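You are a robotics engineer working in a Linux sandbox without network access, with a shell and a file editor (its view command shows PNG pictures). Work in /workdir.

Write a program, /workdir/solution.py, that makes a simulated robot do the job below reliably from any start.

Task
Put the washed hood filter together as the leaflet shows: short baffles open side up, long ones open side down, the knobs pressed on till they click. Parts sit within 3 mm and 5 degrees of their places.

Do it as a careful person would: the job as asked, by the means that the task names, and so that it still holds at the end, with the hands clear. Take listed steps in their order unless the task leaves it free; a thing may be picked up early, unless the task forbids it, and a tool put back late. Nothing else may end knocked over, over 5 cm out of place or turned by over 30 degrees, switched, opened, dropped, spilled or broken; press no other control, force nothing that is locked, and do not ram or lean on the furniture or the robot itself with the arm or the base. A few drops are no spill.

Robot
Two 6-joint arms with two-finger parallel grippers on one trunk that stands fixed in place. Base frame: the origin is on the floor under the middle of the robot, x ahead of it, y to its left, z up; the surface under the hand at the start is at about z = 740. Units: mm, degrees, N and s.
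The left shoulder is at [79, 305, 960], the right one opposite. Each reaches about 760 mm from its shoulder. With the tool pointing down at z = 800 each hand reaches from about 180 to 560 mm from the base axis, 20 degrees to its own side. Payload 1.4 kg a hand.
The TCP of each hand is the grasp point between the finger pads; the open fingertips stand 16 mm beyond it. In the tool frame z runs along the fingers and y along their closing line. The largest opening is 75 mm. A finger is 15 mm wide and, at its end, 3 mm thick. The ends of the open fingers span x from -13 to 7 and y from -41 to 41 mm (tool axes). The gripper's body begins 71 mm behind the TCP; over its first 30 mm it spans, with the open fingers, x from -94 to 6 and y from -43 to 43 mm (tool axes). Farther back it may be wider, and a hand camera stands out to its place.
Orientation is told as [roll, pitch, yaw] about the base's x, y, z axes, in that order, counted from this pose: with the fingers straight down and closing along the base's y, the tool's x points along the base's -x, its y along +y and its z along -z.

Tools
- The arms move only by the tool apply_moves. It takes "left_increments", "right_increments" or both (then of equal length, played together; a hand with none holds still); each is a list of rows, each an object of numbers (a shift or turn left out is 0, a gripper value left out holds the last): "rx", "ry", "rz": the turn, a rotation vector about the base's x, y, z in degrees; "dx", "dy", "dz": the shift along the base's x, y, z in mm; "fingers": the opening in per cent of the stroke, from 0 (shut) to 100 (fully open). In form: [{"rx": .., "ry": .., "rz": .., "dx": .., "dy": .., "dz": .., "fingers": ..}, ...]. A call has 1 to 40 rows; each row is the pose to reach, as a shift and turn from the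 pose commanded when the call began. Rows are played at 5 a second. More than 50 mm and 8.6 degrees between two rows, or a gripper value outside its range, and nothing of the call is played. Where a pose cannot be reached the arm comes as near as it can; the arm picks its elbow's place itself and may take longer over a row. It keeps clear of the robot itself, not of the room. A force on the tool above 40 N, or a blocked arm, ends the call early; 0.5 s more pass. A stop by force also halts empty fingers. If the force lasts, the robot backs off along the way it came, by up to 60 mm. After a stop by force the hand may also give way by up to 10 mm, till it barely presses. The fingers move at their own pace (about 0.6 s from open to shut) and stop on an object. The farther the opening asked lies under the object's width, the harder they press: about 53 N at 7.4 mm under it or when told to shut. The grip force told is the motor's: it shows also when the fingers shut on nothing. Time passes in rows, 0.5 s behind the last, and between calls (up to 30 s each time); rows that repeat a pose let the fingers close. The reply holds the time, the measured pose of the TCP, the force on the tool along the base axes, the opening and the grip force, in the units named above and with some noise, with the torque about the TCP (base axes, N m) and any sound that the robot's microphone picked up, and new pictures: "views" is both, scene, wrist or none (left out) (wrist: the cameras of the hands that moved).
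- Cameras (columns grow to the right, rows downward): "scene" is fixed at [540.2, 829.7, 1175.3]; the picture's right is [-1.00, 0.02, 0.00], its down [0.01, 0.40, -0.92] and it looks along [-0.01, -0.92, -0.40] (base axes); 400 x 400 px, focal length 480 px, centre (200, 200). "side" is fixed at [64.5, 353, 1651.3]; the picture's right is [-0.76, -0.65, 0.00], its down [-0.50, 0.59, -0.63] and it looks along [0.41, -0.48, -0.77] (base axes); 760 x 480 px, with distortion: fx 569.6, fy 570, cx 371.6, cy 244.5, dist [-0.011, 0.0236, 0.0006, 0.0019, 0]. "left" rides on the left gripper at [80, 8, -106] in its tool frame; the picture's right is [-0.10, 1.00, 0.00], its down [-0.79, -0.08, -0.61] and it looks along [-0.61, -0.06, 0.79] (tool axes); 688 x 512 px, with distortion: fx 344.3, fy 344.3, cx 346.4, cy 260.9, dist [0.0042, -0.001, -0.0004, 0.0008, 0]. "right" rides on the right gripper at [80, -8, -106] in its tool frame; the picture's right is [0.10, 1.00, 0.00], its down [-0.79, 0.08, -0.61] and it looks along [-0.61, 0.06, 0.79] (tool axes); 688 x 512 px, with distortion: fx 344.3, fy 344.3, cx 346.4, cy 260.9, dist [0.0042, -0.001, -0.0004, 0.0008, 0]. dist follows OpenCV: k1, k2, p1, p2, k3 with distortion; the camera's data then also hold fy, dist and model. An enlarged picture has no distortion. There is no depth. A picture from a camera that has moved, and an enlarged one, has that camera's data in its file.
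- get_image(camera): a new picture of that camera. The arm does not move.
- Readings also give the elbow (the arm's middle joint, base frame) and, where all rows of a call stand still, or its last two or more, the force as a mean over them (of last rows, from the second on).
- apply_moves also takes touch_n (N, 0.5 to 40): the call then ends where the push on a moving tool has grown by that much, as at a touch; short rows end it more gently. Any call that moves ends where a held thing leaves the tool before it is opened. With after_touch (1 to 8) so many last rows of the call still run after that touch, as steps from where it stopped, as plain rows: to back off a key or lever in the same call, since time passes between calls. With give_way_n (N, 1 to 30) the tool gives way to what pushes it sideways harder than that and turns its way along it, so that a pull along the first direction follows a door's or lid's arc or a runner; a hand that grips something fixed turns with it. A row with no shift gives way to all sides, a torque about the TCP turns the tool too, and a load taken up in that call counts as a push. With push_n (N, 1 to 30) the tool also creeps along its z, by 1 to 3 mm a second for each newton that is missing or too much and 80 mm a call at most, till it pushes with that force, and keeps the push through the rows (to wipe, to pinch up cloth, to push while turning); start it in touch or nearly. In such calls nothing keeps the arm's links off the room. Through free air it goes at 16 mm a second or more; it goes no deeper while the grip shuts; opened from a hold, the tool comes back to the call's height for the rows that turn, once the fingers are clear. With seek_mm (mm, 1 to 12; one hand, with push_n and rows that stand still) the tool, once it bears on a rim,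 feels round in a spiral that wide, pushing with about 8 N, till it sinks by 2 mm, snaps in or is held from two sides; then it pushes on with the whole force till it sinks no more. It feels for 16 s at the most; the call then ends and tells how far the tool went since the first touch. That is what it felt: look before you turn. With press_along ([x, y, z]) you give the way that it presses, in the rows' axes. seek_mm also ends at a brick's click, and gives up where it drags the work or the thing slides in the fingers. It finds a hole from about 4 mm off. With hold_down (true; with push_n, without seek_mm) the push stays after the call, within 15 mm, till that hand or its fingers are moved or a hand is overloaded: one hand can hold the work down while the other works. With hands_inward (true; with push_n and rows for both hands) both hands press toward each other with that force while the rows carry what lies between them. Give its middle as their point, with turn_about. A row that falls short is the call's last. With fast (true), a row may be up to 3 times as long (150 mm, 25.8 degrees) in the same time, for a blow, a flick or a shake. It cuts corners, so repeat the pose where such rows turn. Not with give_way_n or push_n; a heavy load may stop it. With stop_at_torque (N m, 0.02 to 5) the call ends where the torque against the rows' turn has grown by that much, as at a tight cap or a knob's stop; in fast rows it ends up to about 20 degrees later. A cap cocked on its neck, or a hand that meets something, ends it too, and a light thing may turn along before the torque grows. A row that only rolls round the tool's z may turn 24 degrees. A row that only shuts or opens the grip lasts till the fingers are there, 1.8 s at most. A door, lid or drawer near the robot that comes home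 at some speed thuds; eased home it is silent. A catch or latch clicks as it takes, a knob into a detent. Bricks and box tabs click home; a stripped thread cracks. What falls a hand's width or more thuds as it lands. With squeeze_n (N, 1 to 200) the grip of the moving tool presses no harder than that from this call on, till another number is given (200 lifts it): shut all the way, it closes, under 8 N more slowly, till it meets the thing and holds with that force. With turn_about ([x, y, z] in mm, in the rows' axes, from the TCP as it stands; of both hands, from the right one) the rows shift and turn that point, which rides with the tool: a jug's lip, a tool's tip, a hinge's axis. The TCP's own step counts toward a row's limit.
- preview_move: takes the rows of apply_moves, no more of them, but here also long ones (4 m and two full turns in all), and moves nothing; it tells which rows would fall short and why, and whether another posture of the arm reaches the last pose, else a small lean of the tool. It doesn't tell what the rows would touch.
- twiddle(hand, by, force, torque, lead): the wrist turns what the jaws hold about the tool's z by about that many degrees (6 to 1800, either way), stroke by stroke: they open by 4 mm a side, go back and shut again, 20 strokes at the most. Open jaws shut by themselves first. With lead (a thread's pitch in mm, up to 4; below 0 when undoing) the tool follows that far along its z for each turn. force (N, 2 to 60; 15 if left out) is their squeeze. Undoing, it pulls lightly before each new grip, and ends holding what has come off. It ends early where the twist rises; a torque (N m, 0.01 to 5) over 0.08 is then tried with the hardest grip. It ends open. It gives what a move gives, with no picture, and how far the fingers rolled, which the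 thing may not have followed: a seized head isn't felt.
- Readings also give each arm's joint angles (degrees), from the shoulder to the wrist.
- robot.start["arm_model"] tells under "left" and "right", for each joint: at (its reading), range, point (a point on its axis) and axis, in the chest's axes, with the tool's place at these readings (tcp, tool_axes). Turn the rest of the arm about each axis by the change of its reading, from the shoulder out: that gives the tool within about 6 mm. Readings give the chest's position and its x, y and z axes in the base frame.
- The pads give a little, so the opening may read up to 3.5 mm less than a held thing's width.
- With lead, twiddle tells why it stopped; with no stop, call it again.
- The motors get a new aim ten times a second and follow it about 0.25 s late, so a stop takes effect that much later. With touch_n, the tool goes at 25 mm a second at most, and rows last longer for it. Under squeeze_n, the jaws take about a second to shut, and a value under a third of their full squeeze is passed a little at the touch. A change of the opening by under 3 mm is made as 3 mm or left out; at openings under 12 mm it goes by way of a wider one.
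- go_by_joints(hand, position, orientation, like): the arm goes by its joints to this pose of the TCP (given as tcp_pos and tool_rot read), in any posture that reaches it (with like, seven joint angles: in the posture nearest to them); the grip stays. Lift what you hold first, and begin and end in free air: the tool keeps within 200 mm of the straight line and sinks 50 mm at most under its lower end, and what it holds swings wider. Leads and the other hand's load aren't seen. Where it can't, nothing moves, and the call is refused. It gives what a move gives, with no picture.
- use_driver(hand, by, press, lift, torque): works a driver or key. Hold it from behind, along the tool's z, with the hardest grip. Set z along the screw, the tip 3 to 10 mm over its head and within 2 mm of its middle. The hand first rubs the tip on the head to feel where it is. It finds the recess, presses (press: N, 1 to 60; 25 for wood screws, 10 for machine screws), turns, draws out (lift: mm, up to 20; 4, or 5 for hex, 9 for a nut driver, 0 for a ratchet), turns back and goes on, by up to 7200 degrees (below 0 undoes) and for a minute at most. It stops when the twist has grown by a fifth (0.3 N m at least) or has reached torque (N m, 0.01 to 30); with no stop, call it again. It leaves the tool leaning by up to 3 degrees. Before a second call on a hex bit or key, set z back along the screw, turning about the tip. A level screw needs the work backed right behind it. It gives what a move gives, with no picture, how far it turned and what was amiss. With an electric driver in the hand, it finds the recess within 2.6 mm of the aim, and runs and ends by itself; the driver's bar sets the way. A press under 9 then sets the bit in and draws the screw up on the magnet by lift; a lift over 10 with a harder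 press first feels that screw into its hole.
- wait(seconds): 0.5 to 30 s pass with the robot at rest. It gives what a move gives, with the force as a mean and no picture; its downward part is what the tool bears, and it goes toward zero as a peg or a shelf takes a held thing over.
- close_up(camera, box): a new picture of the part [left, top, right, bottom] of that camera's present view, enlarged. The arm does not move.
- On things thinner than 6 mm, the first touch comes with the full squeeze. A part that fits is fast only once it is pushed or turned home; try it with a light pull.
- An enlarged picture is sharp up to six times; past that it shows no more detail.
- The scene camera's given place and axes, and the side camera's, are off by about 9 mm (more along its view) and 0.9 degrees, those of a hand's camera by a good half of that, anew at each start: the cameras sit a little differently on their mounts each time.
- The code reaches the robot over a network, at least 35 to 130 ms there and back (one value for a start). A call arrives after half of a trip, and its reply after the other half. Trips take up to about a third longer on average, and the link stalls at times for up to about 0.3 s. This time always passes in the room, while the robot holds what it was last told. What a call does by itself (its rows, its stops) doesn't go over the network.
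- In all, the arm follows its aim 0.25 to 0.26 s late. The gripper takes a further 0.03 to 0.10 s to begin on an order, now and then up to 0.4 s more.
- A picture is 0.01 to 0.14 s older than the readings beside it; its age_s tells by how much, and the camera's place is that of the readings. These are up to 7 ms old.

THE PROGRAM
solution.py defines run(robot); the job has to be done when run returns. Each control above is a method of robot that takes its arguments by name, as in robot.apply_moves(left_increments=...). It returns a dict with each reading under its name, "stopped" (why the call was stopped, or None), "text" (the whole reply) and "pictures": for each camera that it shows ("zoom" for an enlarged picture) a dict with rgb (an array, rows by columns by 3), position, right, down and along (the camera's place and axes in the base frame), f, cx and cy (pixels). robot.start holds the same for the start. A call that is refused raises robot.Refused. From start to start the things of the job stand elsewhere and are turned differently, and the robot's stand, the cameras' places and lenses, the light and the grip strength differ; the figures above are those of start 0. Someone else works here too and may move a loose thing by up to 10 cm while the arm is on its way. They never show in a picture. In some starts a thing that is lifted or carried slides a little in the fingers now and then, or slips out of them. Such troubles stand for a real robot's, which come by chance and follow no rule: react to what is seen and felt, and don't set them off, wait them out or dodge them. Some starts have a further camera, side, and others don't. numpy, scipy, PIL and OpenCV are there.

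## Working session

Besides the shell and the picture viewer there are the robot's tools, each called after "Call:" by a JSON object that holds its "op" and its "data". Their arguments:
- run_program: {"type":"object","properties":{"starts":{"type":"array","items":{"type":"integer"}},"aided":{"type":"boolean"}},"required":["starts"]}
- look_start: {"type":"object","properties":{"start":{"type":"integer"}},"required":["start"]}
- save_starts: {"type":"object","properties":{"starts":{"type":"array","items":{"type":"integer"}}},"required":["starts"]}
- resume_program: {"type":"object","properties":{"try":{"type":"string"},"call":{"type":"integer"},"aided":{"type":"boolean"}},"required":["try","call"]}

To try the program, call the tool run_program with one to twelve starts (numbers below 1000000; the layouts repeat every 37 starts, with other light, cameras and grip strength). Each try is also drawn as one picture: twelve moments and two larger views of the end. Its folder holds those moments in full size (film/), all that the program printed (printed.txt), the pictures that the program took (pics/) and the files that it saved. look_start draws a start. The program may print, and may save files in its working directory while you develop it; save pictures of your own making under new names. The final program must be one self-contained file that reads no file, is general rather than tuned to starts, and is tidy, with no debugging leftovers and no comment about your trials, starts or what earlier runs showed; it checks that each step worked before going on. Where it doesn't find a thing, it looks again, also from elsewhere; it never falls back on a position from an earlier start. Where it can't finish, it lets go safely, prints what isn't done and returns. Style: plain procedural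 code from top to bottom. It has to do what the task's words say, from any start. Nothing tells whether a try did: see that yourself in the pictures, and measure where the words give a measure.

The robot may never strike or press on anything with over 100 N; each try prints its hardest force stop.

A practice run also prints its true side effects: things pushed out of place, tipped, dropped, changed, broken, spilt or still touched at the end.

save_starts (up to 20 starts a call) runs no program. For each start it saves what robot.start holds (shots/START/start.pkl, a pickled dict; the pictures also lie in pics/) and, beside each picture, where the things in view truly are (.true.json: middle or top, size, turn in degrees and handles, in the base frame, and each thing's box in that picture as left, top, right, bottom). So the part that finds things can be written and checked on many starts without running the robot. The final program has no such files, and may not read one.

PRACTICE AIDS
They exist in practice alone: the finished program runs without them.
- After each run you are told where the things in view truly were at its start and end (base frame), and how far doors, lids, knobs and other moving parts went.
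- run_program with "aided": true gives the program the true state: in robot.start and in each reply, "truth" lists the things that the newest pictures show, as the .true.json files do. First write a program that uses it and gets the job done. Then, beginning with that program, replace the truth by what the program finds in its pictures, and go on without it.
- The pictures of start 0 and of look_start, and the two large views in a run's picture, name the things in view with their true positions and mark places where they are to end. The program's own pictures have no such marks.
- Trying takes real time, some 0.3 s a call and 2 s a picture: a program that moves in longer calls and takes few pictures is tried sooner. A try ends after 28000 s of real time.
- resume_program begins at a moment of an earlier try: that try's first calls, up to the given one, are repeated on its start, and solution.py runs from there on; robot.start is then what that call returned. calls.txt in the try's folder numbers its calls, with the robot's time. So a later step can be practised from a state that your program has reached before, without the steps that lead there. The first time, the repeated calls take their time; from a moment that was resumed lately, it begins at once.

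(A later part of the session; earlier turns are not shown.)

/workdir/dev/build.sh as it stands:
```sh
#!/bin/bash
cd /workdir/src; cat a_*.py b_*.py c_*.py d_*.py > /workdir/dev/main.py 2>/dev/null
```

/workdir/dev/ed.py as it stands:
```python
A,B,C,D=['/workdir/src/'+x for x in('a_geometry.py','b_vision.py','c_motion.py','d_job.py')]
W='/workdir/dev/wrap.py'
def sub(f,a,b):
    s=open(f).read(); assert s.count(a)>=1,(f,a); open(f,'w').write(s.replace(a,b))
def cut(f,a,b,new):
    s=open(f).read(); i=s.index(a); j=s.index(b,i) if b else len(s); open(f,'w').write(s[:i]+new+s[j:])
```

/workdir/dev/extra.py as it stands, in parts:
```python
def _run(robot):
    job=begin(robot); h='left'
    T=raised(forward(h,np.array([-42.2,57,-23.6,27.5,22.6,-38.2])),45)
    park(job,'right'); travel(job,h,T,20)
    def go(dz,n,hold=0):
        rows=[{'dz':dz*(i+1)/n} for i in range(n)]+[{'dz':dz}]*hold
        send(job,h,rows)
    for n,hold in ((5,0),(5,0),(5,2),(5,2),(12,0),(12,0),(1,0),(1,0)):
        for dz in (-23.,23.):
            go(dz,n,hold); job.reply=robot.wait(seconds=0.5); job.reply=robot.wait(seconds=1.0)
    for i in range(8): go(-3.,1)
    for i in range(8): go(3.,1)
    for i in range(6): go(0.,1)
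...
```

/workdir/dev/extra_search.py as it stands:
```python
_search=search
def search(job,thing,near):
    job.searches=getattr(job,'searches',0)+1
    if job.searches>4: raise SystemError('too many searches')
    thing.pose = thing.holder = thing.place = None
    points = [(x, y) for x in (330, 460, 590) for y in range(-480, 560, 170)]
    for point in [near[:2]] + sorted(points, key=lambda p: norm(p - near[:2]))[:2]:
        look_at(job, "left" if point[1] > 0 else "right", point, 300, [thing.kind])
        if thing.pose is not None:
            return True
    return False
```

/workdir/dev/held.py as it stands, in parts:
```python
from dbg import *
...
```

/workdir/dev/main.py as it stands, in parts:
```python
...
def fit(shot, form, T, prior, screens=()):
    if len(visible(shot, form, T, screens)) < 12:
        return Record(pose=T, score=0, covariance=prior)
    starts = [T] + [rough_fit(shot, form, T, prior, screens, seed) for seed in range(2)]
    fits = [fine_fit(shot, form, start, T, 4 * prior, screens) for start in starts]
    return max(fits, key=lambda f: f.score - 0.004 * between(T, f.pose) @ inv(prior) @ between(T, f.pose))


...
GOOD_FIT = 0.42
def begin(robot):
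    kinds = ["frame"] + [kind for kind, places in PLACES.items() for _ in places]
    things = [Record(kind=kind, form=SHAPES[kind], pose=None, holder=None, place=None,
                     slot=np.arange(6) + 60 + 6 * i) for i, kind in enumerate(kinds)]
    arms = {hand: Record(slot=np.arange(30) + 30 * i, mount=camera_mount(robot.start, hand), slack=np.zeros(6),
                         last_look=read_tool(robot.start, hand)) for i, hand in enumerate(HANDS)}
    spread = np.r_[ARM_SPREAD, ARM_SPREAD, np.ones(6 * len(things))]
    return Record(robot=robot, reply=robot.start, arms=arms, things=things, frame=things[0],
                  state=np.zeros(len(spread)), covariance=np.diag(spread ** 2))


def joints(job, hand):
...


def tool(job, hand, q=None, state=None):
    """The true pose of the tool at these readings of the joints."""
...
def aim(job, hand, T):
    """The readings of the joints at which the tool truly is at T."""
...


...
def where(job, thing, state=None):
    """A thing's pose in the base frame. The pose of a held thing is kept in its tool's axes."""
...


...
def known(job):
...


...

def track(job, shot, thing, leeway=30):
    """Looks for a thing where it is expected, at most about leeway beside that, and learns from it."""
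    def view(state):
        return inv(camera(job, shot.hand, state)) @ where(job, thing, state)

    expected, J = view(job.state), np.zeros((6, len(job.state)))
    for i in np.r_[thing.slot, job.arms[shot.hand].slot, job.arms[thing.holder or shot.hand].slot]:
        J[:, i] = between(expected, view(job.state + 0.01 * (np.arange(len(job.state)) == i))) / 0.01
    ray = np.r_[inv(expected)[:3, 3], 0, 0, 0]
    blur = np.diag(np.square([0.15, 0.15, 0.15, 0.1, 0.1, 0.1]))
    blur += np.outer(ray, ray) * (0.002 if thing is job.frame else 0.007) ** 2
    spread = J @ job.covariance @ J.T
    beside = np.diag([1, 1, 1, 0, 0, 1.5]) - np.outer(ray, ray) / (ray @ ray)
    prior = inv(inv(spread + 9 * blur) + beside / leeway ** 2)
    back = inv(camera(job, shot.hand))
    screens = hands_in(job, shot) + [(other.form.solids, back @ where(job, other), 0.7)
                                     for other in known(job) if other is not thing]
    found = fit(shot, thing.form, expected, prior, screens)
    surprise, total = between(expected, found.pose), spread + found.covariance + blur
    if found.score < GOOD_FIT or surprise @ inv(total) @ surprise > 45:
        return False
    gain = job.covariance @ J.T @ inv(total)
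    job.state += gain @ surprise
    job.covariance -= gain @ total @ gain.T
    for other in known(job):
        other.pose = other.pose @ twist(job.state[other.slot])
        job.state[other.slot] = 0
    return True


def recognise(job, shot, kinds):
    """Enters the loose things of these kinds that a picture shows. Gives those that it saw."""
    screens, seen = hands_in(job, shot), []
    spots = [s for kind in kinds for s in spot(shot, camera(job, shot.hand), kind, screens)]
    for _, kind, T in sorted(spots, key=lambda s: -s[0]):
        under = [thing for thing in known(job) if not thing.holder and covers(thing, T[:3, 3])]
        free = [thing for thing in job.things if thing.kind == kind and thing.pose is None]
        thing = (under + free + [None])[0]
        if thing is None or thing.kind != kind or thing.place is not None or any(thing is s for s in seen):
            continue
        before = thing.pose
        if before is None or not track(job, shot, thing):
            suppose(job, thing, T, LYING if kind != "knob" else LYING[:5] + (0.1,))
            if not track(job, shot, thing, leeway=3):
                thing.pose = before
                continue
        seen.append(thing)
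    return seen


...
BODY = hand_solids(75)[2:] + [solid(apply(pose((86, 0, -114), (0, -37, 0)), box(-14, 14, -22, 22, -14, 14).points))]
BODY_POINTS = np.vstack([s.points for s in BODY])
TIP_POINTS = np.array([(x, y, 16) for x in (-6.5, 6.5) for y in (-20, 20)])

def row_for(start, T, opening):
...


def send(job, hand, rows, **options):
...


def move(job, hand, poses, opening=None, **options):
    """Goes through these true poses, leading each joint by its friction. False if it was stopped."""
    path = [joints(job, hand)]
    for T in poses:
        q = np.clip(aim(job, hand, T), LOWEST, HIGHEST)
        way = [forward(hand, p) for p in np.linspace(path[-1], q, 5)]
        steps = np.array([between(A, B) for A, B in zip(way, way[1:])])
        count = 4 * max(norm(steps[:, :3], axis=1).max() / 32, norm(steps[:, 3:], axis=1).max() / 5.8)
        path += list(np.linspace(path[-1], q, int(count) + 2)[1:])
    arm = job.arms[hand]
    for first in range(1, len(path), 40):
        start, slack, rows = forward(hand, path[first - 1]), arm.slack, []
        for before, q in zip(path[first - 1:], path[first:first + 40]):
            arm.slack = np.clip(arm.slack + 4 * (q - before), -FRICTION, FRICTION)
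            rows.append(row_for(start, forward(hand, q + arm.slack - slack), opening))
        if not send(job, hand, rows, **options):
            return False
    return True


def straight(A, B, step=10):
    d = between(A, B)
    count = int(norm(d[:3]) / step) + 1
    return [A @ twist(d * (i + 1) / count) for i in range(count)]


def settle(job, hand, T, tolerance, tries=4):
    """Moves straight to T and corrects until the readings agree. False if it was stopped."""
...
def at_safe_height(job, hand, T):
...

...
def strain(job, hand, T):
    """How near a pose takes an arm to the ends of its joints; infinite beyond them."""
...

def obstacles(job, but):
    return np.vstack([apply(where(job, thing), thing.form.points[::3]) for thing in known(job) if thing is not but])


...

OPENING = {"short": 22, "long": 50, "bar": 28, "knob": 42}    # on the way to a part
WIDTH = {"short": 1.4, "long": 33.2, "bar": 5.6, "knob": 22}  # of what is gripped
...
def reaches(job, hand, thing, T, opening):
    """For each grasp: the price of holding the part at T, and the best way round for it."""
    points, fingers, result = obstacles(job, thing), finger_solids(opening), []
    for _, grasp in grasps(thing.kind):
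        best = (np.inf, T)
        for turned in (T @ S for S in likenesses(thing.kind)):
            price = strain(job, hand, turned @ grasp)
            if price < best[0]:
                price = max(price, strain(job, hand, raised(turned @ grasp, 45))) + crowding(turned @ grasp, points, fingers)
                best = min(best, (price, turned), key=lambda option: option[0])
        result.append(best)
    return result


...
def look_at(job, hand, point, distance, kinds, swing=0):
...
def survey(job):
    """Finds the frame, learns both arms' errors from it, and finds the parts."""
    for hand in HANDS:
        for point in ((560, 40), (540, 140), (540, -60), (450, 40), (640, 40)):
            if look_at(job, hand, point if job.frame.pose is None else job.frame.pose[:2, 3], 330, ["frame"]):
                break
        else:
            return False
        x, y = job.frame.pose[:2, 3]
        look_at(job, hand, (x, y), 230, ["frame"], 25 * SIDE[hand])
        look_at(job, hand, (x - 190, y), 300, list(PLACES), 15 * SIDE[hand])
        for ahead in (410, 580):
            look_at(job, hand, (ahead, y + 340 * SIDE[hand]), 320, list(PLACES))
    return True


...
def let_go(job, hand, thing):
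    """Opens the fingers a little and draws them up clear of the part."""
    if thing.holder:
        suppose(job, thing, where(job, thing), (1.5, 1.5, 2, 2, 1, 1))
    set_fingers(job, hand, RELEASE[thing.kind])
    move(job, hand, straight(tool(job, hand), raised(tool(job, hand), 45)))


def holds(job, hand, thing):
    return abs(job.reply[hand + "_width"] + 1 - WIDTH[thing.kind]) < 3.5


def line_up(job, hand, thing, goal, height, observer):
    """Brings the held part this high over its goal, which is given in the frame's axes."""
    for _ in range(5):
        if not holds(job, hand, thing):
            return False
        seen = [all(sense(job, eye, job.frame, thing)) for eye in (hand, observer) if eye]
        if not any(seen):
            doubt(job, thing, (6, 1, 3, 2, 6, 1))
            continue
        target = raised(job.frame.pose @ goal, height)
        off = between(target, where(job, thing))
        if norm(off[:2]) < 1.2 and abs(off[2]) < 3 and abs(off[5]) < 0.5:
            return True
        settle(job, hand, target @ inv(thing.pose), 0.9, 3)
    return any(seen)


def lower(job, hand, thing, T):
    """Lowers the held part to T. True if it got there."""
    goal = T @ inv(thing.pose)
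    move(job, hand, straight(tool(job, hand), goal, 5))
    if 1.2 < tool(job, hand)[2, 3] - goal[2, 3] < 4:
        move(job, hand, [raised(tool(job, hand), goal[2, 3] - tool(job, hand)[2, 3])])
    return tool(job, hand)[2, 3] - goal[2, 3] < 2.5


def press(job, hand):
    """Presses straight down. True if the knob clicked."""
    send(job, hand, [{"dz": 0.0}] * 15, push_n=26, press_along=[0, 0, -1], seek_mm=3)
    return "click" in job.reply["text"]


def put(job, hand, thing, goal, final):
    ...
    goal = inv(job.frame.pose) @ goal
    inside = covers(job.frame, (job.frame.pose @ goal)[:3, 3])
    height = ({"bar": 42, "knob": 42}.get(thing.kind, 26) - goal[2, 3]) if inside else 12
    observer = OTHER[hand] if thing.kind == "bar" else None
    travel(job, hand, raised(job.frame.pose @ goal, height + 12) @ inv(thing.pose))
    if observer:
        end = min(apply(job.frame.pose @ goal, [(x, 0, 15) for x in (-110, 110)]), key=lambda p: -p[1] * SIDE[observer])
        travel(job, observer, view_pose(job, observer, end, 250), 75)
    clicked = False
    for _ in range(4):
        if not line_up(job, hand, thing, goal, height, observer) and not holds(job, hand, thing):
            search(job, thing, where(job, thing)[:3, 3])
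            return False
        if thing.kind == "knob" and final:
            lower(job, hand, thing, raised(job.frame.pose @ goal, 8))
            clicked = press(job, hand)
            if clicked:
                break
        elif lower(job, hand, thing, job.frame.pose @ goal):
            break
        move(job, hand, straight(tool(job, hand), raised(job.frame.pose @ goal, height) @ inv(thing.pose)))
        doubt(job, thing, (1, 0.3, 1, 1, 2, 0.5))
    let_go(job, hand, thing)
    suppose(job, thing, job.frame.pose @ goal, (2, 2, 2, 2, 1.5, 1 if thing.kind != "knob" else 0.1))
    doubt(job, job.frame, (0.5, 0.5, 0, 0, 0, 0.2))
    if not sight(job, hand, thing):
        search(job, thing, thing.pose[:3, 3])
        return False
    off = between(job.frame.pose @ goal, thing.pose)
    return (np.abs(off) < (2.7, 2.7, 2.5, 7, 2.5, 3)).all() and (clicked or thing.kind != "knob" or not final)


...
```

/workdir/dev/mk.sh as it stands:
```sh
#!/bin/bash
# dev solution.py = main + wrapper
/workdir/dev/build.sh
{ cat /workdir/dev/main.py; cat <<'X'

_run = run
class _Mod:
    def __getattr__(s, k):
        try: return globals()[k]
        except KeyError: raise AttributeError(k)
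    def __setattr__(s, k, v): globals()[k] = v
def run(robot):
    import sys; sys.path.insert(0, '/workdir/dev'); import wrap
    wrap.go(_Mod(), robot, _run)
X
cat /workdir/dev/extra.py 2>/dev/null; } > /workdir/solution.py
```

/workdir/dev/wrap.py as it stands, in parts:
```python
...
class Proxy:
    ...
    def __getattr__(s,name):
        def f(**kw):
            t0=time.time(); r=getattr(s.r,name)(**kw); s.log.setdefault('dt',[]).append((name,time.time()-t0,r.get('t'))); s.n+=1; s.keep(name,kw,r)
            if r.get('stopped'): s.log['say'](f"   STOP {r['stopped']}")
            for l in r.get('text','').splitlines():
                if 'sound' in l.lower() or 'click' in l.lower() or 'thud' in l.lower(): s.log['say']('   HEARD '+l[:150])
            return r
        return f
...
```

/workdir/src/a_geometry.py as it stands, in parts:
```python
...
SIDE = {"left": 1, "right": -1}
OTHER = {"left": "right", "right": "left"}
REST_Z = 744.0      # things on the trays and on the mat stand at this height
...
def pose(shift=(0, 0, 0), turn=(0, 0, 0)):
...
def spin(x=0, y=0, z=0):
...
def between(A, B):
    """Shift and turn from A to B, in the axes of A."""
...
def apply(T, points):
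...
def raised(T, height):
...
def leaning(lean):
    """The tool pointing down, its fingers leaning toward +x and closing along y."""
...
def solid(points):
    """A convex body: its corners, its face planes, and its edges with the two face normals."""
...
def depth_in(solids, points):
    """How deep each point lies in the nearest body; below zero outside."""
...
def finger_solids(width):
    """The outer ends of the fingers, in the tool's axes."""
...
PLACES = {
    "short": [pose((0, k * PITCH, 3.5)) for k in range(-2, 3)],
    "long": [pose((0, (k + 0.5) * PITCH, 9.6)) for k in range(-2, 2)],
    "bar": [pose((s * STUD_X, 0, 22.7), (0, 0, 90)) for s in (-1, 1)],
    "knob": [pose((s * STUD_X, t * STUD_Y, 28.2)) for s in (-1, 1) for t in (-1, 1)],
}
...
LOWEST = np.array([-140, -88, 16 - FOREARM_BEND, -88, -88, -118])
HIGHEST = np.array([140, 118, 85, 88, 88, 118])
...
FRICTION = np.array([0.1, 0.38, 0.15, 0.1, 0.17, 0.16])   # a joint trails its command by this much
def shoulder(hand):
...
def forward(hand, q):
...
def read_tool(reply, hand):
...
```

View /workdir/dev/m.png

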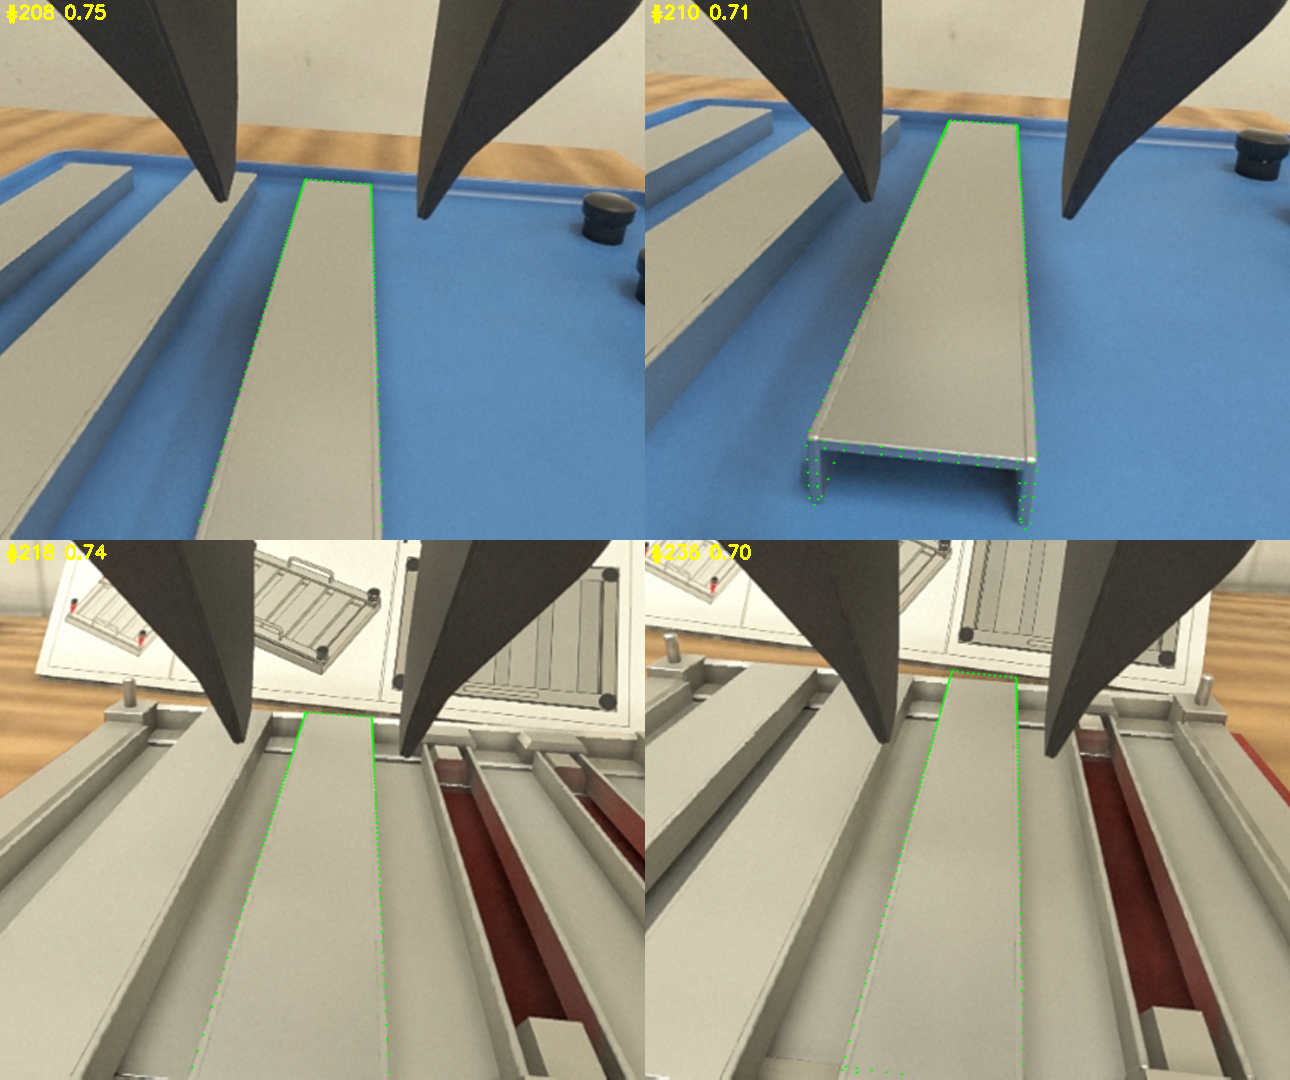

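```bash
cd /workdir/dev; python - <<'E'
from ed import *
sub(B,"(0.002 if thing is job.frame else 0.007)","(0.002 if thing is job.frame else 0.005)")
sub(B,"inv(inv(spread + 9 * blur)","inv(inv(spread + 4 * blur)")
sub(B,"f.score - 0.004 *","f.score - 0.006 *")
sub(B,"slack=np.zeros(6),\n                         last_look","slack=np.zeros(6),\n                         owed=np.zeros(6), last_look")
sub(B,'''def track(job, shot, thing, leeway=30):''','''def track(job, shot, thing, leeway=30, least=GOOD_FIT):''')
sub(B,"found.score < GOOD_FIT or","found.score < least or")
sub(B,"track(job, shot, thing, leeway=3)","track(job, shot, thing, leeway=3, least=0.55)")
cut(C,'def move(','def straight','''def move(job, hand, poses, opening=None, **options):
    """Goes through these true poses, leading each joint by its friction. False if it was stopped."""
    arm = job.arms[hand]
    path = [joints(job, hand) + arm.owed]
    for T in poses:
        q = np.clip(aim(job, hand, T), LOWEST, HIGHEST)
        way = [forward(hand, p) for p in np.linspace(path[-1], q, 5)]
        steps = np.array([between(A, B) for A, B in zip(way, way[1:])])
        count = 4 * max(norm(steps[:, :3], axis=1).max() / 32, norm(steps[:, 3:], axis=1).max() / 5.8)
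        path += list(np.linspace(path[-1], q, int(count) + 2)[1:])
    arm.owed = np.zeros(6)
    for first in range(1, len(path), 40):
        start, slack, rows = forward(hand, path[first - 1]), arm.slack, []
        for before, q in zip(path[first - 1:], path[first:first + 40]):
            arm.slack = np.clip(arm.slack + 4 * (q - before), -FRICTION, FRICTION)
            rows.append(row_for(start, forward(hand, q + arm.slack - slack), opening))
        if not send(job, hand, rows, **options):
            return False
    # Where something held the arm back, its command now lies ahead of it.
    short = norm(between(forward(hand, path[-1]), read_tool(job.reply, hand))[:3])
    arm.owed = (path[-1] - joints(job, hand)) * max(0, 1 - 4 / (short + 1e-6))
    return True


''')
cut(C,'def obstacles','OPENING = {','''def obstacles(job, but, T):
    """Points on the other things near T."""
    points = np.vstack([apply(where(job, thing), thing.form.points) for thing in known(job) if thing is not but])
    distance = norm(points - T[:3, 3], axis=1)
    return np.vstack([points[:1], points[::2][distance[::2] < 90], points[::5][distance[::5] < 260]])


def crowding(T, points, fingers):
    """A price for how close the gripper at T comes to the table and to these points."""
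    local = apply(inv(T), points)
    room = min(apply(T, BODY_POINTS)[:, 2].min() - REST_Z - 6, -depth_in(BODY, local).max())
    return (np.inf if room < 3 else (6 / room) ** 2) + 6 * np.clip(depth_in(fingers, local).max() + 1, 0, 5)


def gap(A, B):
    """About how far apart two grippers are."""
    a, b = apply(A, BALLS[:, :3]), apply(B, BALLS[:, :3])
    return (norm(a[:, None] - b, axis=2) - BALLS[:, 3] - BALLS[:, 3:]).min()


def view_pose(job, hand, point, distance, swing=0):
    """A pose from which the hand's camera sees the point clear of the fingers and of the other hand."""
    x, y, _ = point - shoulder(hand)
    options, other = [], tool(job, OTHER[hand])
    for lean in range(-20, 45, 5):
        for more in (0, 40, 80, 130):
            T = spin(z=np.degrees(np.arctan2(y, x)) + swing) @ leaning(lean)
            T[:3, 3] = point - apply(T @ job.arms[hand].mount, (distance + more) * np.array([0, -0.29, 0.96]))
            T = at_safe_height(job, hand, T)
            price = min(strain(job, hand, T), 99 - lean) + (lean + 20) / 30 + more / 20
            options.append((price + max(0, 35 - gap(T, other)), T))
    return min(options, key=lambda option: option[0])[1]


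''')
sub(C,'''TIP_POINTS =''','''BALLS = np.array([(0, 0, -15, 45), (-45, 0, -80, 65), (-44, 0, -160, 55), (-44, 0, -230, 50), (80, 0, -110, 40)])
TIP_POINTS =''')
sub(C,'''    points, fingers, result = obstacles(job, thing), finger_solids(opening), []''','''    points, result = obstacles(job, thing, T), []
    fingers = [solid(np.vstack([a.points, b.points]))
               for a, b in zip(finger_solids(WIDTH[thing.kind]), finger_solids(opening))]''')
sub(D,"obstacles(job, thing),","obstacles(job, thing, thing.pose),")
sub(D,'''        for ahead in (410, 580):
            look_at(job, hand, (ahead, y + 340 * SIDE[hand]), 320, list(PLACES))
    return True''','''        for ahead in (400, 490, 590):
            look_at(job, hand, (ahead, y + 350 * SIDE[hand]), 320, list(PLACES))
    for thing in job.things:
        if thing.pose is None:
            alike = [other.pose[:3, 3] for other in known(job) if other.kind == thing.kind]
            search(job, thing, np.mean(alike, axis=0) if alike else job.frame.pose[:3, 3])
    return True''')
sub(D,'''    return abs(job.reply[hand + "_width"] + 1 - WIDTH[thing.kind]) < 3.5''','''    width = job.reply[hand + "_width"]
    return width > 0.3 and abs(width + 0.5 - WIDTH[thing.kind]) < 2.5''')
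sub(D,'''    move(job, hand, straight(tool(job, hand), raised(tool(job, hand), 45)))
''','''    over = raised(tool(job, hand), 35)
    back = -45 * np.r_[(over @ job.arms[hand].mount)[:2, 2], 0]
    move(job, hand, straight(tool(job, hand), over) + [at_safe_height(job, hand, pose(back) @ over)])
''')
sub(D,"draws them up clear of the part.","draws them up and back, to where the camera sees the part.")
sub(D,'''        if norm(off[:2]) < 1.2 and abs(off[2]) < 3 and abs(off[5]) < 0.5:
            return True
        settle(job, hand, target @ inv(thing.pose), 0.9, 3)''','''        if norm(off[:2]) < 1.2 and -1.5 < off[2] < 5 and abs(off[5]) < 0.5:
            return True
        settle(job, hand, raised(target, np.clip(off[2] - 1, 0, 2.5)) @ inv(thing.pose), 1.1, 2)''')
cut(D,'''    if 1.2 < tool''','def press','''    if 2 < tool(job, hand)[2, 3] - goal[2, 3] < 7:
        move(job, hand, [raised(tool(job, hand), goal[2, 3] - tool(job, hand)[2, 3])])
    return tool(job, hand)[2, 3] - goal[2, 3] < 4.5


''')
sub(D,'''    clicked = False
    for _ in range(4):
        if not line_up(job, hand, thing, goal, height, observer) and''','''    clicked = False
    inward = -1.4 * np.sign(goal[1, 3]) if thing.kind == "short" and abs(goal[1, 3]) > 90 else 0
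    for x, y in ((0, 0), (0, 0), (-1.3, 0), (1.3, 0), (0, -1.3), (0, 1.3)):
        spot = pose((x, y + inward, 0)) @ goal
        if not line_up(job, hand, thing, spot, height, observer) and''')
sub(D,"lower(job, hand, thing, raised(job.frame.pose @ goal, 8))","lower(job, hand, thing, raised(job.frame.pose @ spot, 8))")
sub(D,"elif lower(job, hand, thing, job.frame.pose @ goal):","elif lower(job, hand, thing, job.frame.pose @ spot):")
sub(D,"raised(job.frame.pose @ goal, height) @ inv(thing.pose)))","raised(job.frame.pose @ spot, height + 8) @ inv(thing.pose)))")
s=open(D).read().replace("spot = pose","aimed = pose").replace("thing, spot,","thing, aimed,").replace("@ spot","@ aimed"); open(D,'w').write(s)
sub(D,"(2, 2, 2, 2, 1.5, 1 if","(1.5, 1.5, 1.5, 2, 1.2, 0.7 if")
sub(W,"            for l in r.get('text','').splitlines():\n","            for l in r.get('text','').splitlines():\n                if not l.startswith(('left_','right_','chest','t:','taken','left joints','right joints')) and l.strip(): s.log['say']('   TEXT '+l[:260]); continue\n")
E
cp extra_search.py extra.py; sed -i 's/searches>4/searches>8/' extra.py; ./mk.sh; python t3.py 3 6 10; python held.py 008_start10 | grep long
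```

```text
3  |  L2 L1 L1 L1 d100L1 |  R4L1 R3 R2 d70R2 |  L1 L1 |  R3L1 R1 R1 R0 11
6  |  L1 L1 L1 L1 L6 |  R4L1 R2 R1 R2 |  L1 L1 |  R3L1 R1 R1 R0 8
10  |  L1 L1 L1 L1 d100L1 |  R4L1 R3 R2 R3 |  L1 L1 |  L1 L1 R1 R0 7
188 long6 old z [-1.6 -2.4 -2.1 -1.1] new z [-2.4 -3.2 -1.1 -2.3] x [4.2 3.1 1.8 3.8] sc [5 5 6 6]
212 long7 old z [-0.3 -0.2 -0.2] new z [-0.9 -0.8 -0.8] x [2.7 2.2 2.3] sc [6 7 7]
224 long9 old z [-1.1 -0.8 -0.4 -1.2 -0.7 -1.0] new z [-1.8 -1.9 -1.8  0.4 -1.6 -1.8] x [2.9 2.9 2.9 3.8 3.5 2.9] sc [6 6 6 5 6 6]
242 long8 old z [-0.6 -1.4 -0.1 -0.4] new z [-1.4 -1.8 -1.2 -1.3] x [0.8 1.5 1.9 1.7] sc [6 6 6 6]
```

```bash
cd /workdir/dev; cat >> extra.py <<'E'
import os
_n=int(os.getcwd().split('start')[-1]) if 'start' in os.getcwd() else 0
_fill=fill
def fill(job,kind,place):
    if 100<=_n<200 and kind in('short','long'): return True
    return _fill(job,kind,place)
E
./mk.sh
```

```text
(no output)
```

Call:
{"op": "run_program", "data": {"starts": [3,4,8,113,117,121,123,124], "aided": true}}

```text
start 3: the program ran to its end; ended at 1109 s after 647 calls; force stops 0; side effects: none; picture: runs/010_start3/film.png
truly, at the start (base frame, mm): filter frame middle [562.0, 50.0, 763.0], turned -90.0 degrees; short baffle middle [363.0, 388.0, 750.0], turned 3.0 degrees; short baffle middle [426.0, 394.0, 750.0], turned 1.0 degrees; short baffle middle [489.0, 391.0, 750.0], turned 3.0 degrees; short baffle middle [552.0, 397.0, 750.0], turned 1.0 degrees; short baffle middle [615.0, 395.0, 750.0], turned 3.0 degrees; long baffle middle [446.0, -302.0, 750.0], turned -14.0 degrees; long baffle middle [508.0, -313.0, 750.0], turned -12.0 degrees; long baffle middle [569.0, -331.0, 750.0], turned -14.0 degrees; long baffle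 middle [631.0, -342.0, 750.0], turned -12.0 degrees; clamp bar middle [357.0, 83.0, 762.0], turned -90.0 degrees; clamp bar middle [405.0, 83.0, 762.0], turned -90.0 degrees; black snap knob middle [404.0, -206.0, 754.0], turned -103.0 degrees; black snap knob middle [392.0, -259.0, 754.0], turned -103.0 degrees; black snap knob middle [379.0, -311.0, 754.0], turned -103.0 degrees; black snap knob middle [367.0, -364.0, 754.0], turned -103.0 degrees
truly, at the end (base frame, mm): filter frame middle [534.0, 58.0, 763.0], turned -78.0 degrees; short baffle middle [556.0, -43.0, 754.0], turned -78.0 degrees; short baffle middle [545.0, 8.0, 754.0], turned -78.0 degrees; short baffle middle [534.0, 59.0, 754.0], turned -78.0 degrees; short baffle middle [523.0, 110.0, 754.0], turned -78.0 degrees; short baffle middle [512.0, 161.0, 754.0], turned -78.0 degrees; long baffle middle [518.0, 134.0, 760.0], turned -78.0 degrees; long baffle middle [528.0, 83.0, 760.0], turned -78.0 degrees; long baffle middle [539.0, 33.0, 760.0], turned -78.0 degrees; long baffle middle [551.0, -18.0, 760.0], turned -78.0 degrees; clamp bar middle [619.0, 78.0, 785.0], turned -78.0 degrees; clamp bar middle [448.0, 40.0, 785.0], turned -78.0 degrees; black snap knob middle [404.0, -206.0, 754.0], turned -103.0 degrees; black snap knob middle [392.0, -259.0, 754.0], turned -103.0 degrees; black snap knob middle [657.0, 191.0, 754.0], turned -22.0 degrees; black snap knob middle [592.0, 206.0, 784.0], turned -11.0 degrees
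Not done: knob [ 88.7 132.2  28.2]
res +++++++++++- calls 647 real 3425 in calls 3315 cpu 108

start 4: the program ran to its end; ended at 16 s after 10 calls; force stops 0; side effects: none; picture: runs/010_start4/film.png
truly, at the start (base frame, mm): filter frame middle [525.0, -35.0, 763.0], turned -90.0 degrees; short baffle middle [390.0, 302.0, 750.0], turned 4.0 degrees; short baffle middle [453.0, 309.0, 750.0], turned 2.0 degrees; short baffle middle [516.0, 308.0, 750.0], turned 4.0 degrees; short baffle middle [579.0, 314.0, 750.0], turned 2.0 degrees; short baffle middle [642.0, 313.0, 750.0], turned 4.0 degrees; long baffle middle [424.0, -375.0, 750.0], turned -5.0 degrees; long baffle middle [487.0, -375.0, 750.0], turned -3.0 degrees; long baffle middle [550.0, -384.0, 750.0], turned -5.0 degrees; long baffle middle [613.0, -385.0, 750.0], turned -3.0 degrees; clamp bar middle [299.0, -54.0, 762.0], turned -88.0 degrees; clamp bar middle [347.0, -52.0, 762.0], turned -88.0 degrees; black snap knob middle [368.0, -287.0, 754.0], turned -94.0 degrees; black snap knob middle [364.0, -341.0, 754.0], turned -94.0 degrees; black snap knob middle [360.0, -395.0, 754.0], turned -94.0 degrees; black snap knob middle [355.0, -449.0, 754.0], turned -94.0 degrees
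truly, at the end (base frame, mm): filter frame middle [525.0, -35.0, 763.0], turned -90.0 degrees; short baffle middle [390.0, 302.0, 750.0], turned 4.0 degrees; short baffle middle [453.0, 309.0, 750.0], turned 2.0 degrees; short baffle middle [516.0, 308.0, 750.0], turned 4.0 degrees; short baffle middle [579.0, 314.0, 750.0], turned 2.0 degrees; short baffle middle [642.0, 313.0, 750.0], turned 4.0 degrees; long baffle middle [424.0, -375.0, 750.0], turned -5.0 degrees; long baffle middle [487.0, -375.0, 750.0], turned -3.0 degrees; long baffle middle [550.0, -384.0, 750.0], turned -5.0 degrees; long baffle middle [613.0, -385.0, 750.0], turned -3.0 degrees; clamp bar middle [299.0, -54.0, 762.0], turned -88.0 degrees; clamp bar middle [347.0, -52.0, 762.0], turned -88.0 degrees; black snap knob middle [368.0, -287.0, 754.0], turned -94.0 degrees; black snap knob middle [364.0, -341.0, 754.0], turned -94.0 degrees; black snap knob middle [360.0, -395.0, 754.0], turned -94.0 degrees; black snap knob middle [355.0, -449.0, 754.0], turned -94.0 degrees
Not done: the filter frame was not found.
res  calls 10 real 38 in calls 35 cpu 3

start 8: the program ran to its end; ended at 308 s after 243 calls; force stops 0; side effects: none; picture: runs/010_start8/film.png
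truly, at the start (base frame, mm): filter frame middle [570.0, 47.0, 763.0], turned -89.0 degrees; short baffle middle [362.0, 387.0, 750.0], turned -3.0 degrees; short baffle middle [425.0, 387.0, 750.0], turned -5.0 degrees; short baffle middle [487.0, 379.0, 750.0], turned -3.0 degrees; short baffle middle [550.0, 379.0, 750.0], turned -5.0 degrees; short baffle middle [613.0, 371.0, 750.0], turned -3.0 degrees; long baffle middle [435.0, -305.0, 750.0], turned -7.0 degrees; long baffle middle [498.0, -308.0, 750.0], turned -5.0 degrees; long baffle middle [560.0, -319.0, 750.0], turned -7.0 degrees; long baffle middle [623.0, -322.0, 750.0], turned -5.0 degrees; clamp bar middle [357.0, 33.0, 762.0], turned -90.0 degrees; clamp bar middle [405.0, 33.0, 762.0], turned -90.0 degrees; black snap knob middle [381.0, -216.0, 754.0], turned -96.0 degrees; black snap knob middle [375.0, -270.0, 754.0], turned -96.0 degrees; black snap knob middle [369.0, -323.0, 754.0], turned -96.0 degrees; black snap knob middle [363.0, -377.0, 754.0], turned -96.0 degrees
truly, at the end (base frame, mm): filter frame middle [570.0, 47.0, 763.0], turned -89.0 degrees; short baffle middle [362.0, 387.0, 750.0], turned -3.0 degrees; short baffle middle [572.0, -57.0, 754.0], turned -89.0 degrees; short baffle middle [571.0, -6.0, 754.0], turned -89.0 degrees; short baffle middle [570.0, 46.0, 754.0], turned -89.0 degrees; short baffle middle [570.0, 98.0, 754.0], turned -89.0 degrees; long baffle middle [435.0, -305.0, 750.0], turned -7.0 degrees; long baffle middle [498.0, -308.0, 750.0], turned -5.0 degrees; long baffle middle [560.0, -319.0, 750.0], turned -7.0 degrees; long baffle middle [623.0, -322.0, 750.0], turned -5.0 degrees; clamp bar middle [357.0, 33.0, 762.0], turned -90.0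 degrees; clamp bar middle [405.0, 33.0, 762.0], turned -90.0 degrees; black snap knob middle [381.0, -216.0, 754.0], turned -96.0 degrees; black snap knob middle [375.0, -270.0, 754.0], turned -96.0 degrees; black snap knob middle [369.0, -323.0, 754.0], turned -96.0 degrees; black snap knob middle [363.0, -377.0, 754.0], turned -96.0 degrees
Not done: short [  0.  104.1   3.5]
res ++++- calls 243 real 743 in calls 686 cpu 52

start 113: the program ran to its end; ended at 254 s after 200 calls; force stops 0; side effects: none; picture: runs/010_start113/film.png
truly, at the start (base frame, mm): filter frame middle [538.0, 91.0, 763.0], turned -91.0 degrees; short baffle middle [341.0, 449.0, 750.0], turned 4.0 degrees; short baffle middle [403.0, 456.0, 750.0], turned 2.0 degrees; short baffle middle [466.0, 454.0, 750.0], turned 4.0 degrees; short baffle middle [529.0, 461.0, 750.0], turned 2.0 degrees; short baffle middle [592.0, 460.0, 750.0], turned 4.0 degrees; long baffle middle [453.0, -269.0, 750.0], turned -3.0 degrees; long baffle middle [516.0, -267.0, 750.0], turned -1.0 degrees; long baffle middle [579.0, -274.0, 750.0], turned -3.0 degrees; long baffle middle [642.0, -272.0, 750.0], turned -1.0 degrees; clamp bar middle [308.0, 133.0, 762.0], turned -89.0 degrees; clamp bar middle [356.0, 134.0, 762.0], turned -89.0 degrees; black snap knob middle [393.0, -183.0, 754.0], turned -92.0 degrees; black snap knob middle [391.0, -237.0, 754.0], turned -92.0 degrees; black snap knob middle [389.0, -291.0, 754.0], turned -92.0 degrees; black snap knob middle [387.0, -345.0, 754.0], turned -92.0 degrees
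truly, at the end (base frame, mm): filter frame middle [538.0, 91.0, 763.0], turned -91.0 degrees; short baffle middle [341.0, 449.0, 750.0], turned 4.0 degrees; short baffle middle [403.0, 456.0, 750.0], turned 2.0 degrees; short baffle middle [466.0, 454.0, 750.0], turned 4.0 degrees; short baffle middle [529.0, 461.0, 750.0], turned 2.0 degrees; short baffle middle [592.0, 460.0, 750.0], turned 4.0 degrees; long baffle middle [453.0, -269.0, 750.0], turned -3.0 degrees; long baffle middle [516.0, -267.0, 750.0], turned -1.0 degrees; long baffle middle [579.0, -274.0, 750.0], turned -3.0 degrees; long baffle middle [642.0, -272.0, 750.0], turned -1.0 degrees; clamp bar middle [627.0, 88.0, 785.0], turned -91.0 degrees; clamp bar middle [411.0, 87.0, 747.0], turned -90.0 degrees; black snap knob middle [393.0, -183.0, 754.0], turned -92.0 degrees; black snap knob middle [391.0, -237.0, 754.0], turned -92.0 degrees; black snap knob middle [389.0, -291.0, 754.0], turned -92.0 degrees; black snap knob middle [387.0, -345.0, 754.0], turned -92.0 degrees
Not done: bar [-88.7   0.   22.7]
res ++++++++++- calls 200 real 629 in calls 579 cpu 48

start 117: the program ran to its end; ended at 166 s after 101 calls; force stops 0; side effects: none; picture: runs/010_start117/film.png
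truly, at the start (base frame, mm): filter frame middle [531.0, 44.0, 763.0], turned -87.0 degrees; short baffle middle [336.0, 425.0, 750.0], turned -5.0 degrees; short baffle middle [400.0, 422.0, 750.0], turned -7.0 degrees; short baffle middle [462.0, 411.0, 750.0], turned -5.0 degrees; short baffle middle [525.0, 409.0, 750.0], turned -7.0 degrees; short baffle middle [587.0, 398.0, 750.0], turned -5.0 degrees; long baffle middle [370.0, -307.0, 750.0], turned -4.0 degrees; long baffle middle [433.0, -306.0, 750.0], turned -2.0 degrees; long baffle middle [496.0, -313.0, 750.0], turned -4.0 degrees; long baffle middle [559.0, -312.0, 750.0], turned -2.0 degrees; clamp bar middle [317.0, 57.0, 762.0], turned -89.0 degrees; clamp bar middle [365.0, 58.0, 762.0], turned -89.0 degrees; black snap knob middle [311.0, -221.0, 754.0], turned -93.0 degrees; black snap knob middle [308.0, -275.0, 754.0], turned -93.0 degrees; black snap knob middle [306.0, -329.0, 754.0], turned -93.0 degrees; black snap knob middle [303.0, -383.0, 754.0], turned -93.0 degrees
truly, at the end (base frame, mm): filter frame middle [531.0, 44.0, 763.0], turned -87.0 degrees; short baffle middle [336.0, 425.0, 750.0], turned -5.0 degrees; short baffle middle [400.0, 422.0, 750.0], turned -7.0 degrees; short baffle middle [462.0, 411.0, 750.0], turned -5.0 degrees; short baffle middle [525.0, 409.0, 750.0], turned -7.0 degrees; short baffle middle [587.0, 398.0, 750.0], turned -5.0 degrees; long baffle middle [370.0, -307.0, 750.0], turned -4.0 degrees; long baffle middle [433.0, -306.0, 750.0], turned -2.0 degrees; long baffle middle [496.0, -313.0, 750.0], turned -4.0 degrees; long baffle middle [559.0, -312.0, 750.0], turned -2.0 degrees; clamp bar middle [620.0, 47.0, 785.0], turned -87.0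 degrees; clamp bar middle [335.0, 66.0, 762.0], turned -92.0 degrees; black snap knob middle [311.0, -221.0, 754.0], turned -93.0 degrees; black snap knob middle [308.0, -275.0, 754.0], turned -93.0 degrees; black snap knob middle [306.0, -329.0, 754.0], turned -93.0 degrees; black snap knob middle [303.0, -383.0, 754.0], turned -93.0 degrees
Not done: bar [-88.7   0.   22.7]
res ++++++++++- calls 101 real 396 in calls 360 cpu 34

start 121: the program ran to its end; ended at 133 s after 74 calls; force stops 0; side effects: none; picture: runs/010_start121/film.png
truly, at the start (base frame, mm): filter frame middle [548.0, 40.0, 763.0], turned -91.0 degrees; short baffle middle [378.0, 388.0, 750.0], turned 1.0 degrees; short baffle middle [441.0, 392.0, 750.0], turned -1.0 degrees; short baffle middle [504.0, 388.0, 750.0], turned 1.0 degrees; short baffle middle [567.0, 392.0, 750.0], turned -1.0 degrees; short baffle middle [630.0, 388.0, 750.0], turned 1.0 degrees; long baffle middle [381.0, -295.0, 750.0], turned 0.0 degrees; long baffle middle [444.0, -290.0, 750.0], turned 2.0 degrees; long baffle middle [507.0, -293.0, 750.0], turned 0.0 degrees; long baffle middle [570.0, -288.0, 750.0], turned 2.0 degrees; clamp bar middle [299.0, 59.0, 762.0], turned -94.0 degrees; clamp bar middle [347.0, 55.0, 762.0], turned -94.0 degrees; black snap knob middle [316.0, -213.0, 754.0], turned -89.0 degrees; black snap knob middle [317.0, -267.0, 754.0], turned -89.0 degrees; black snap knob middle [318.0, -321.0, 754.0], turned -89.0 degrees; black snap knob middle [319.0, -375.0, 754.0], turned -89.0 degrees
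truly, at the end (base frame, mm): filter frame middle [548.0, 40.0, 763.0], turned -91.0 degrees; short baffle middle [378.0, 388.0, 750.0], turned 1.0 degrees; short baffle middle [441.0, 392.0, 750.0], turned -1.0 degrees; short baffle middle [504.0, 388.0, 750.0], turned 1.0 degrees; short baffle middle [567.0, 392.0, 750.0], turned -1.0 degrees; short baffle middle [630.0, 388.0, 750.0], turned 1.0 degrees; long baffle middle [381.0, -295.0, 750.0], turned 0.0 degrees; long baffle middle [444.0, -290.0, 750.0], turned 2.0 degrees; long baffle middle [507.0, -293.0, 750.0], turned 0.0 degrees; long baffle middle [570.0, -288.0, 750.0], turned 2.0 degrees; clamp bar middle [299.0, 59.0, 762.0], turned -94.0 degrees; clamp bar middle [637.0, 38.0, 785.0], turned -91.0 degrees; black snap knob middle [316.0, -213.0, 754.0], turned -89.0 degrees; black snap knob middle [317.0, -267.0, 754.0], turned -89.0 degrees; black snap knob middle [318.0, -321.0, 754.0], turned -89.0 degrees; black snap knob middle [319.0, -375.0, 754.0], turned -89.0 degrees
Not done: bar [-88.7   0.   22.7]
res ++++++++++- calls 74 real 306 in calls 271 cpu 32

start 123: the program ran to its end; ended at 153 s after 92 calls; force stops 0; side effects: none; picture: runs/010_start123/film.png
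truly, at the start (base frame, mm): filter frame middle [548.0, 109.0, 763.0], turned -91.0 degrees; short baffle middle [363.0, 441.0, 750.0], turned 1.0 degrees; short baffle middle [426.0, 445.0, 750.0], turned -1.0 degrees; short baffle middle [489.0, 441.0, 750.0], turned 1.0 degrees; short baffle middle [552.0, 444.0, 750.0], turned -1.0 degrees; short baffle middle [615.0, 440.0, 750.0], turned 1.0 degrees; long baffle middle [388.0, -248.0, 750.0], turned -6.0 degrees; long baffle middle [451.0, -250.0, 750.0], turned -4.0 degrees; long baffle middle [513.0, -260.0, 750.0], turned -6.0 degrees; long baffle middle [576.0, -261.0, 750.0], turned -4.0 degrees; clamp bar middle [307.0, 118.0, 762.0], turned -85.0 degrees; clamp bar middle [355.0, 122.0, 762.0], turned -85.0 degrees; black snap knob middle [332.0, -160.0, 754.0], turned -95.0 degrees; black snap knob middle [327.0, -214.0, 754.0], turned -95.0 degrees; black snap knob middle [323.0, -268.0, 754.0], turned -95.0 degrees; black snap knob middle [318.0, -322.0, 754.0], turned -95.0 degrees
truly, at the end (base frame, mm): filter frame middle [548.0, 109.0, 763.0], turned -91.0 degrees; short baffle middle [363.0, 441.0, 750.0], turned 1.0 degrees; short baffle middle [426.0, 445.0, 750.0], turned -1.0 degrees; short baffle middle [489.0, 441.0, 750.0], turned 1.0 degrees; short baffle middle [552.0, 444.0, 750.0], turned -1.0 degrees; short baffle middle [615.0, 440.0, 750.0], turned 1.0 degrees; long baffle middle [388.0, -248.0, 750.0], turned -6.0 degrees; long baffle middle [451.0, -250.0, 750.0], turned -4.0 degrees; long baffle middle [513.0, -260.0, 750.0], turned -6.0 degrees; long baffle middle [576.0, -261.0, 750.0], turned -4.0 degrees; clamp bar middle [637.0, 108.0, 785.0], turned -91.0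 degrees; clamp bar middle [377.0, 124.0, 756.0], turned -86.0 degrees; black snap knob middle [332.0, -160.0, 754.0], turned -95.0 degrees; black snap knob middle [327.0, -214.0, 754.0], turned -95.0 degrees; black snap knob middle [323.0, -268.0, 754.0], turned -95.0 degrees; black snap knob middle [318.0, -322.0, 754.0], turned -95.0 degrees
Not done: bar [-88.7   0.   22.7]
res ++++++++++- calls 92 real 362 in calls 323 cpu 34

start 124: the program ran to its end; ended at 724 s after 348 calls; force stops 0; side effects: none; picture: runs/010_start124/film.png
truly, at the start (base frame, mm): filter frame middle [526.0, 11.0, 763.0], turned -86.0 degrees; short baffle middle [349.0, 328.0, 750.0], turned 10.0 degrees; short baffle middle [411.0, 342.0, 750.0], turned 8.0 degrees; short baffle middle [473.0, 348.0, 750.0], turned 10.0 degrees; short baffle middle [535.0, 362.0, 750.0], turned 8.0 degrees; short baffle middle [598.0, 368.0, 750.0], turned 10.0 degrees; long baffle middle [396.0, -365.0, 750.0], turned -9.0 degrees; long baffle middle [459.0, -370.0, 750.0], turned -7.0 degrees; long baffle middle [521.0, -383.0, 750.0], turned -9.0 degrees; long baffle middle [584.0, -388.0, 750.0], turned -7.0 degrees; clamp bar middle [307.0, 10.0, 762.0], turned -91.0 degrees; clamp bar middle [355.0, 9.0, 762.0], turned -91.0 degrees; black snap knob middle [345.0, -274.0, 754.0], turned -98.0 degrees; black snap knob middle [338.0, -328.0, 754.0], turned -98.0 degrees; black snap knob middle [330.0, -381.0, 754.0], turned -98.0 degrees; black snap knob middle [323.0, -435.0, 754.0], turned -98.0 degrees
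truly, at the end (base frame, mm): filter frame middle [482.0, 32.0, 763.0], turned -66.0 degrees; short baffle middle [340.0, 340.0, 750.0], turned 8.0 degrees; short baffle middle [402.0, 352.0, 750.0], turned 6.0 degrees; short baffle middle [465.0, 356.0, 750.0], turned 8.0 degrees; short baffle middle [527.0, 368.0, 750.0], turned 6.0 degrees; short baffle middle [590.0, 372.0, 750.0], turned 8.0 degrees; long baffle middle [396.0, -365.0, 750.0], turned -9.0 degrees; long baffle middle [459.0, -370.0, 750.0], turned -7.0 degrees; long baffle middle [521.0, -383.0, 750.0], turned -9.0 degrees; long baffle middle [584.0, -388.0, 750.0], turned -7.0 degrees; clamp bar middle [562.0, 68.0, 785.0], turned -66.0 degrees; clamp bar middle [401.0, -3.0, 785.0], turned -66.0 degrees; black snap knob middle [568.0, 169.0, 754.0], turned -61.0 degrees; black snap knob middle [550.0, 197.0, 751.0], turned -75.0 degrees; black snap knob middle [510.0, 188.0, 784.0], turned -28.0 degrees; black snap knob middle [330.0, -56.0, 754.0], turned -29.0 degrees
Not done: knob [ 88.7 132.2  28.2]
res +++++++++++- calls 348 real 2089 in calls 2000 cpu 87
```

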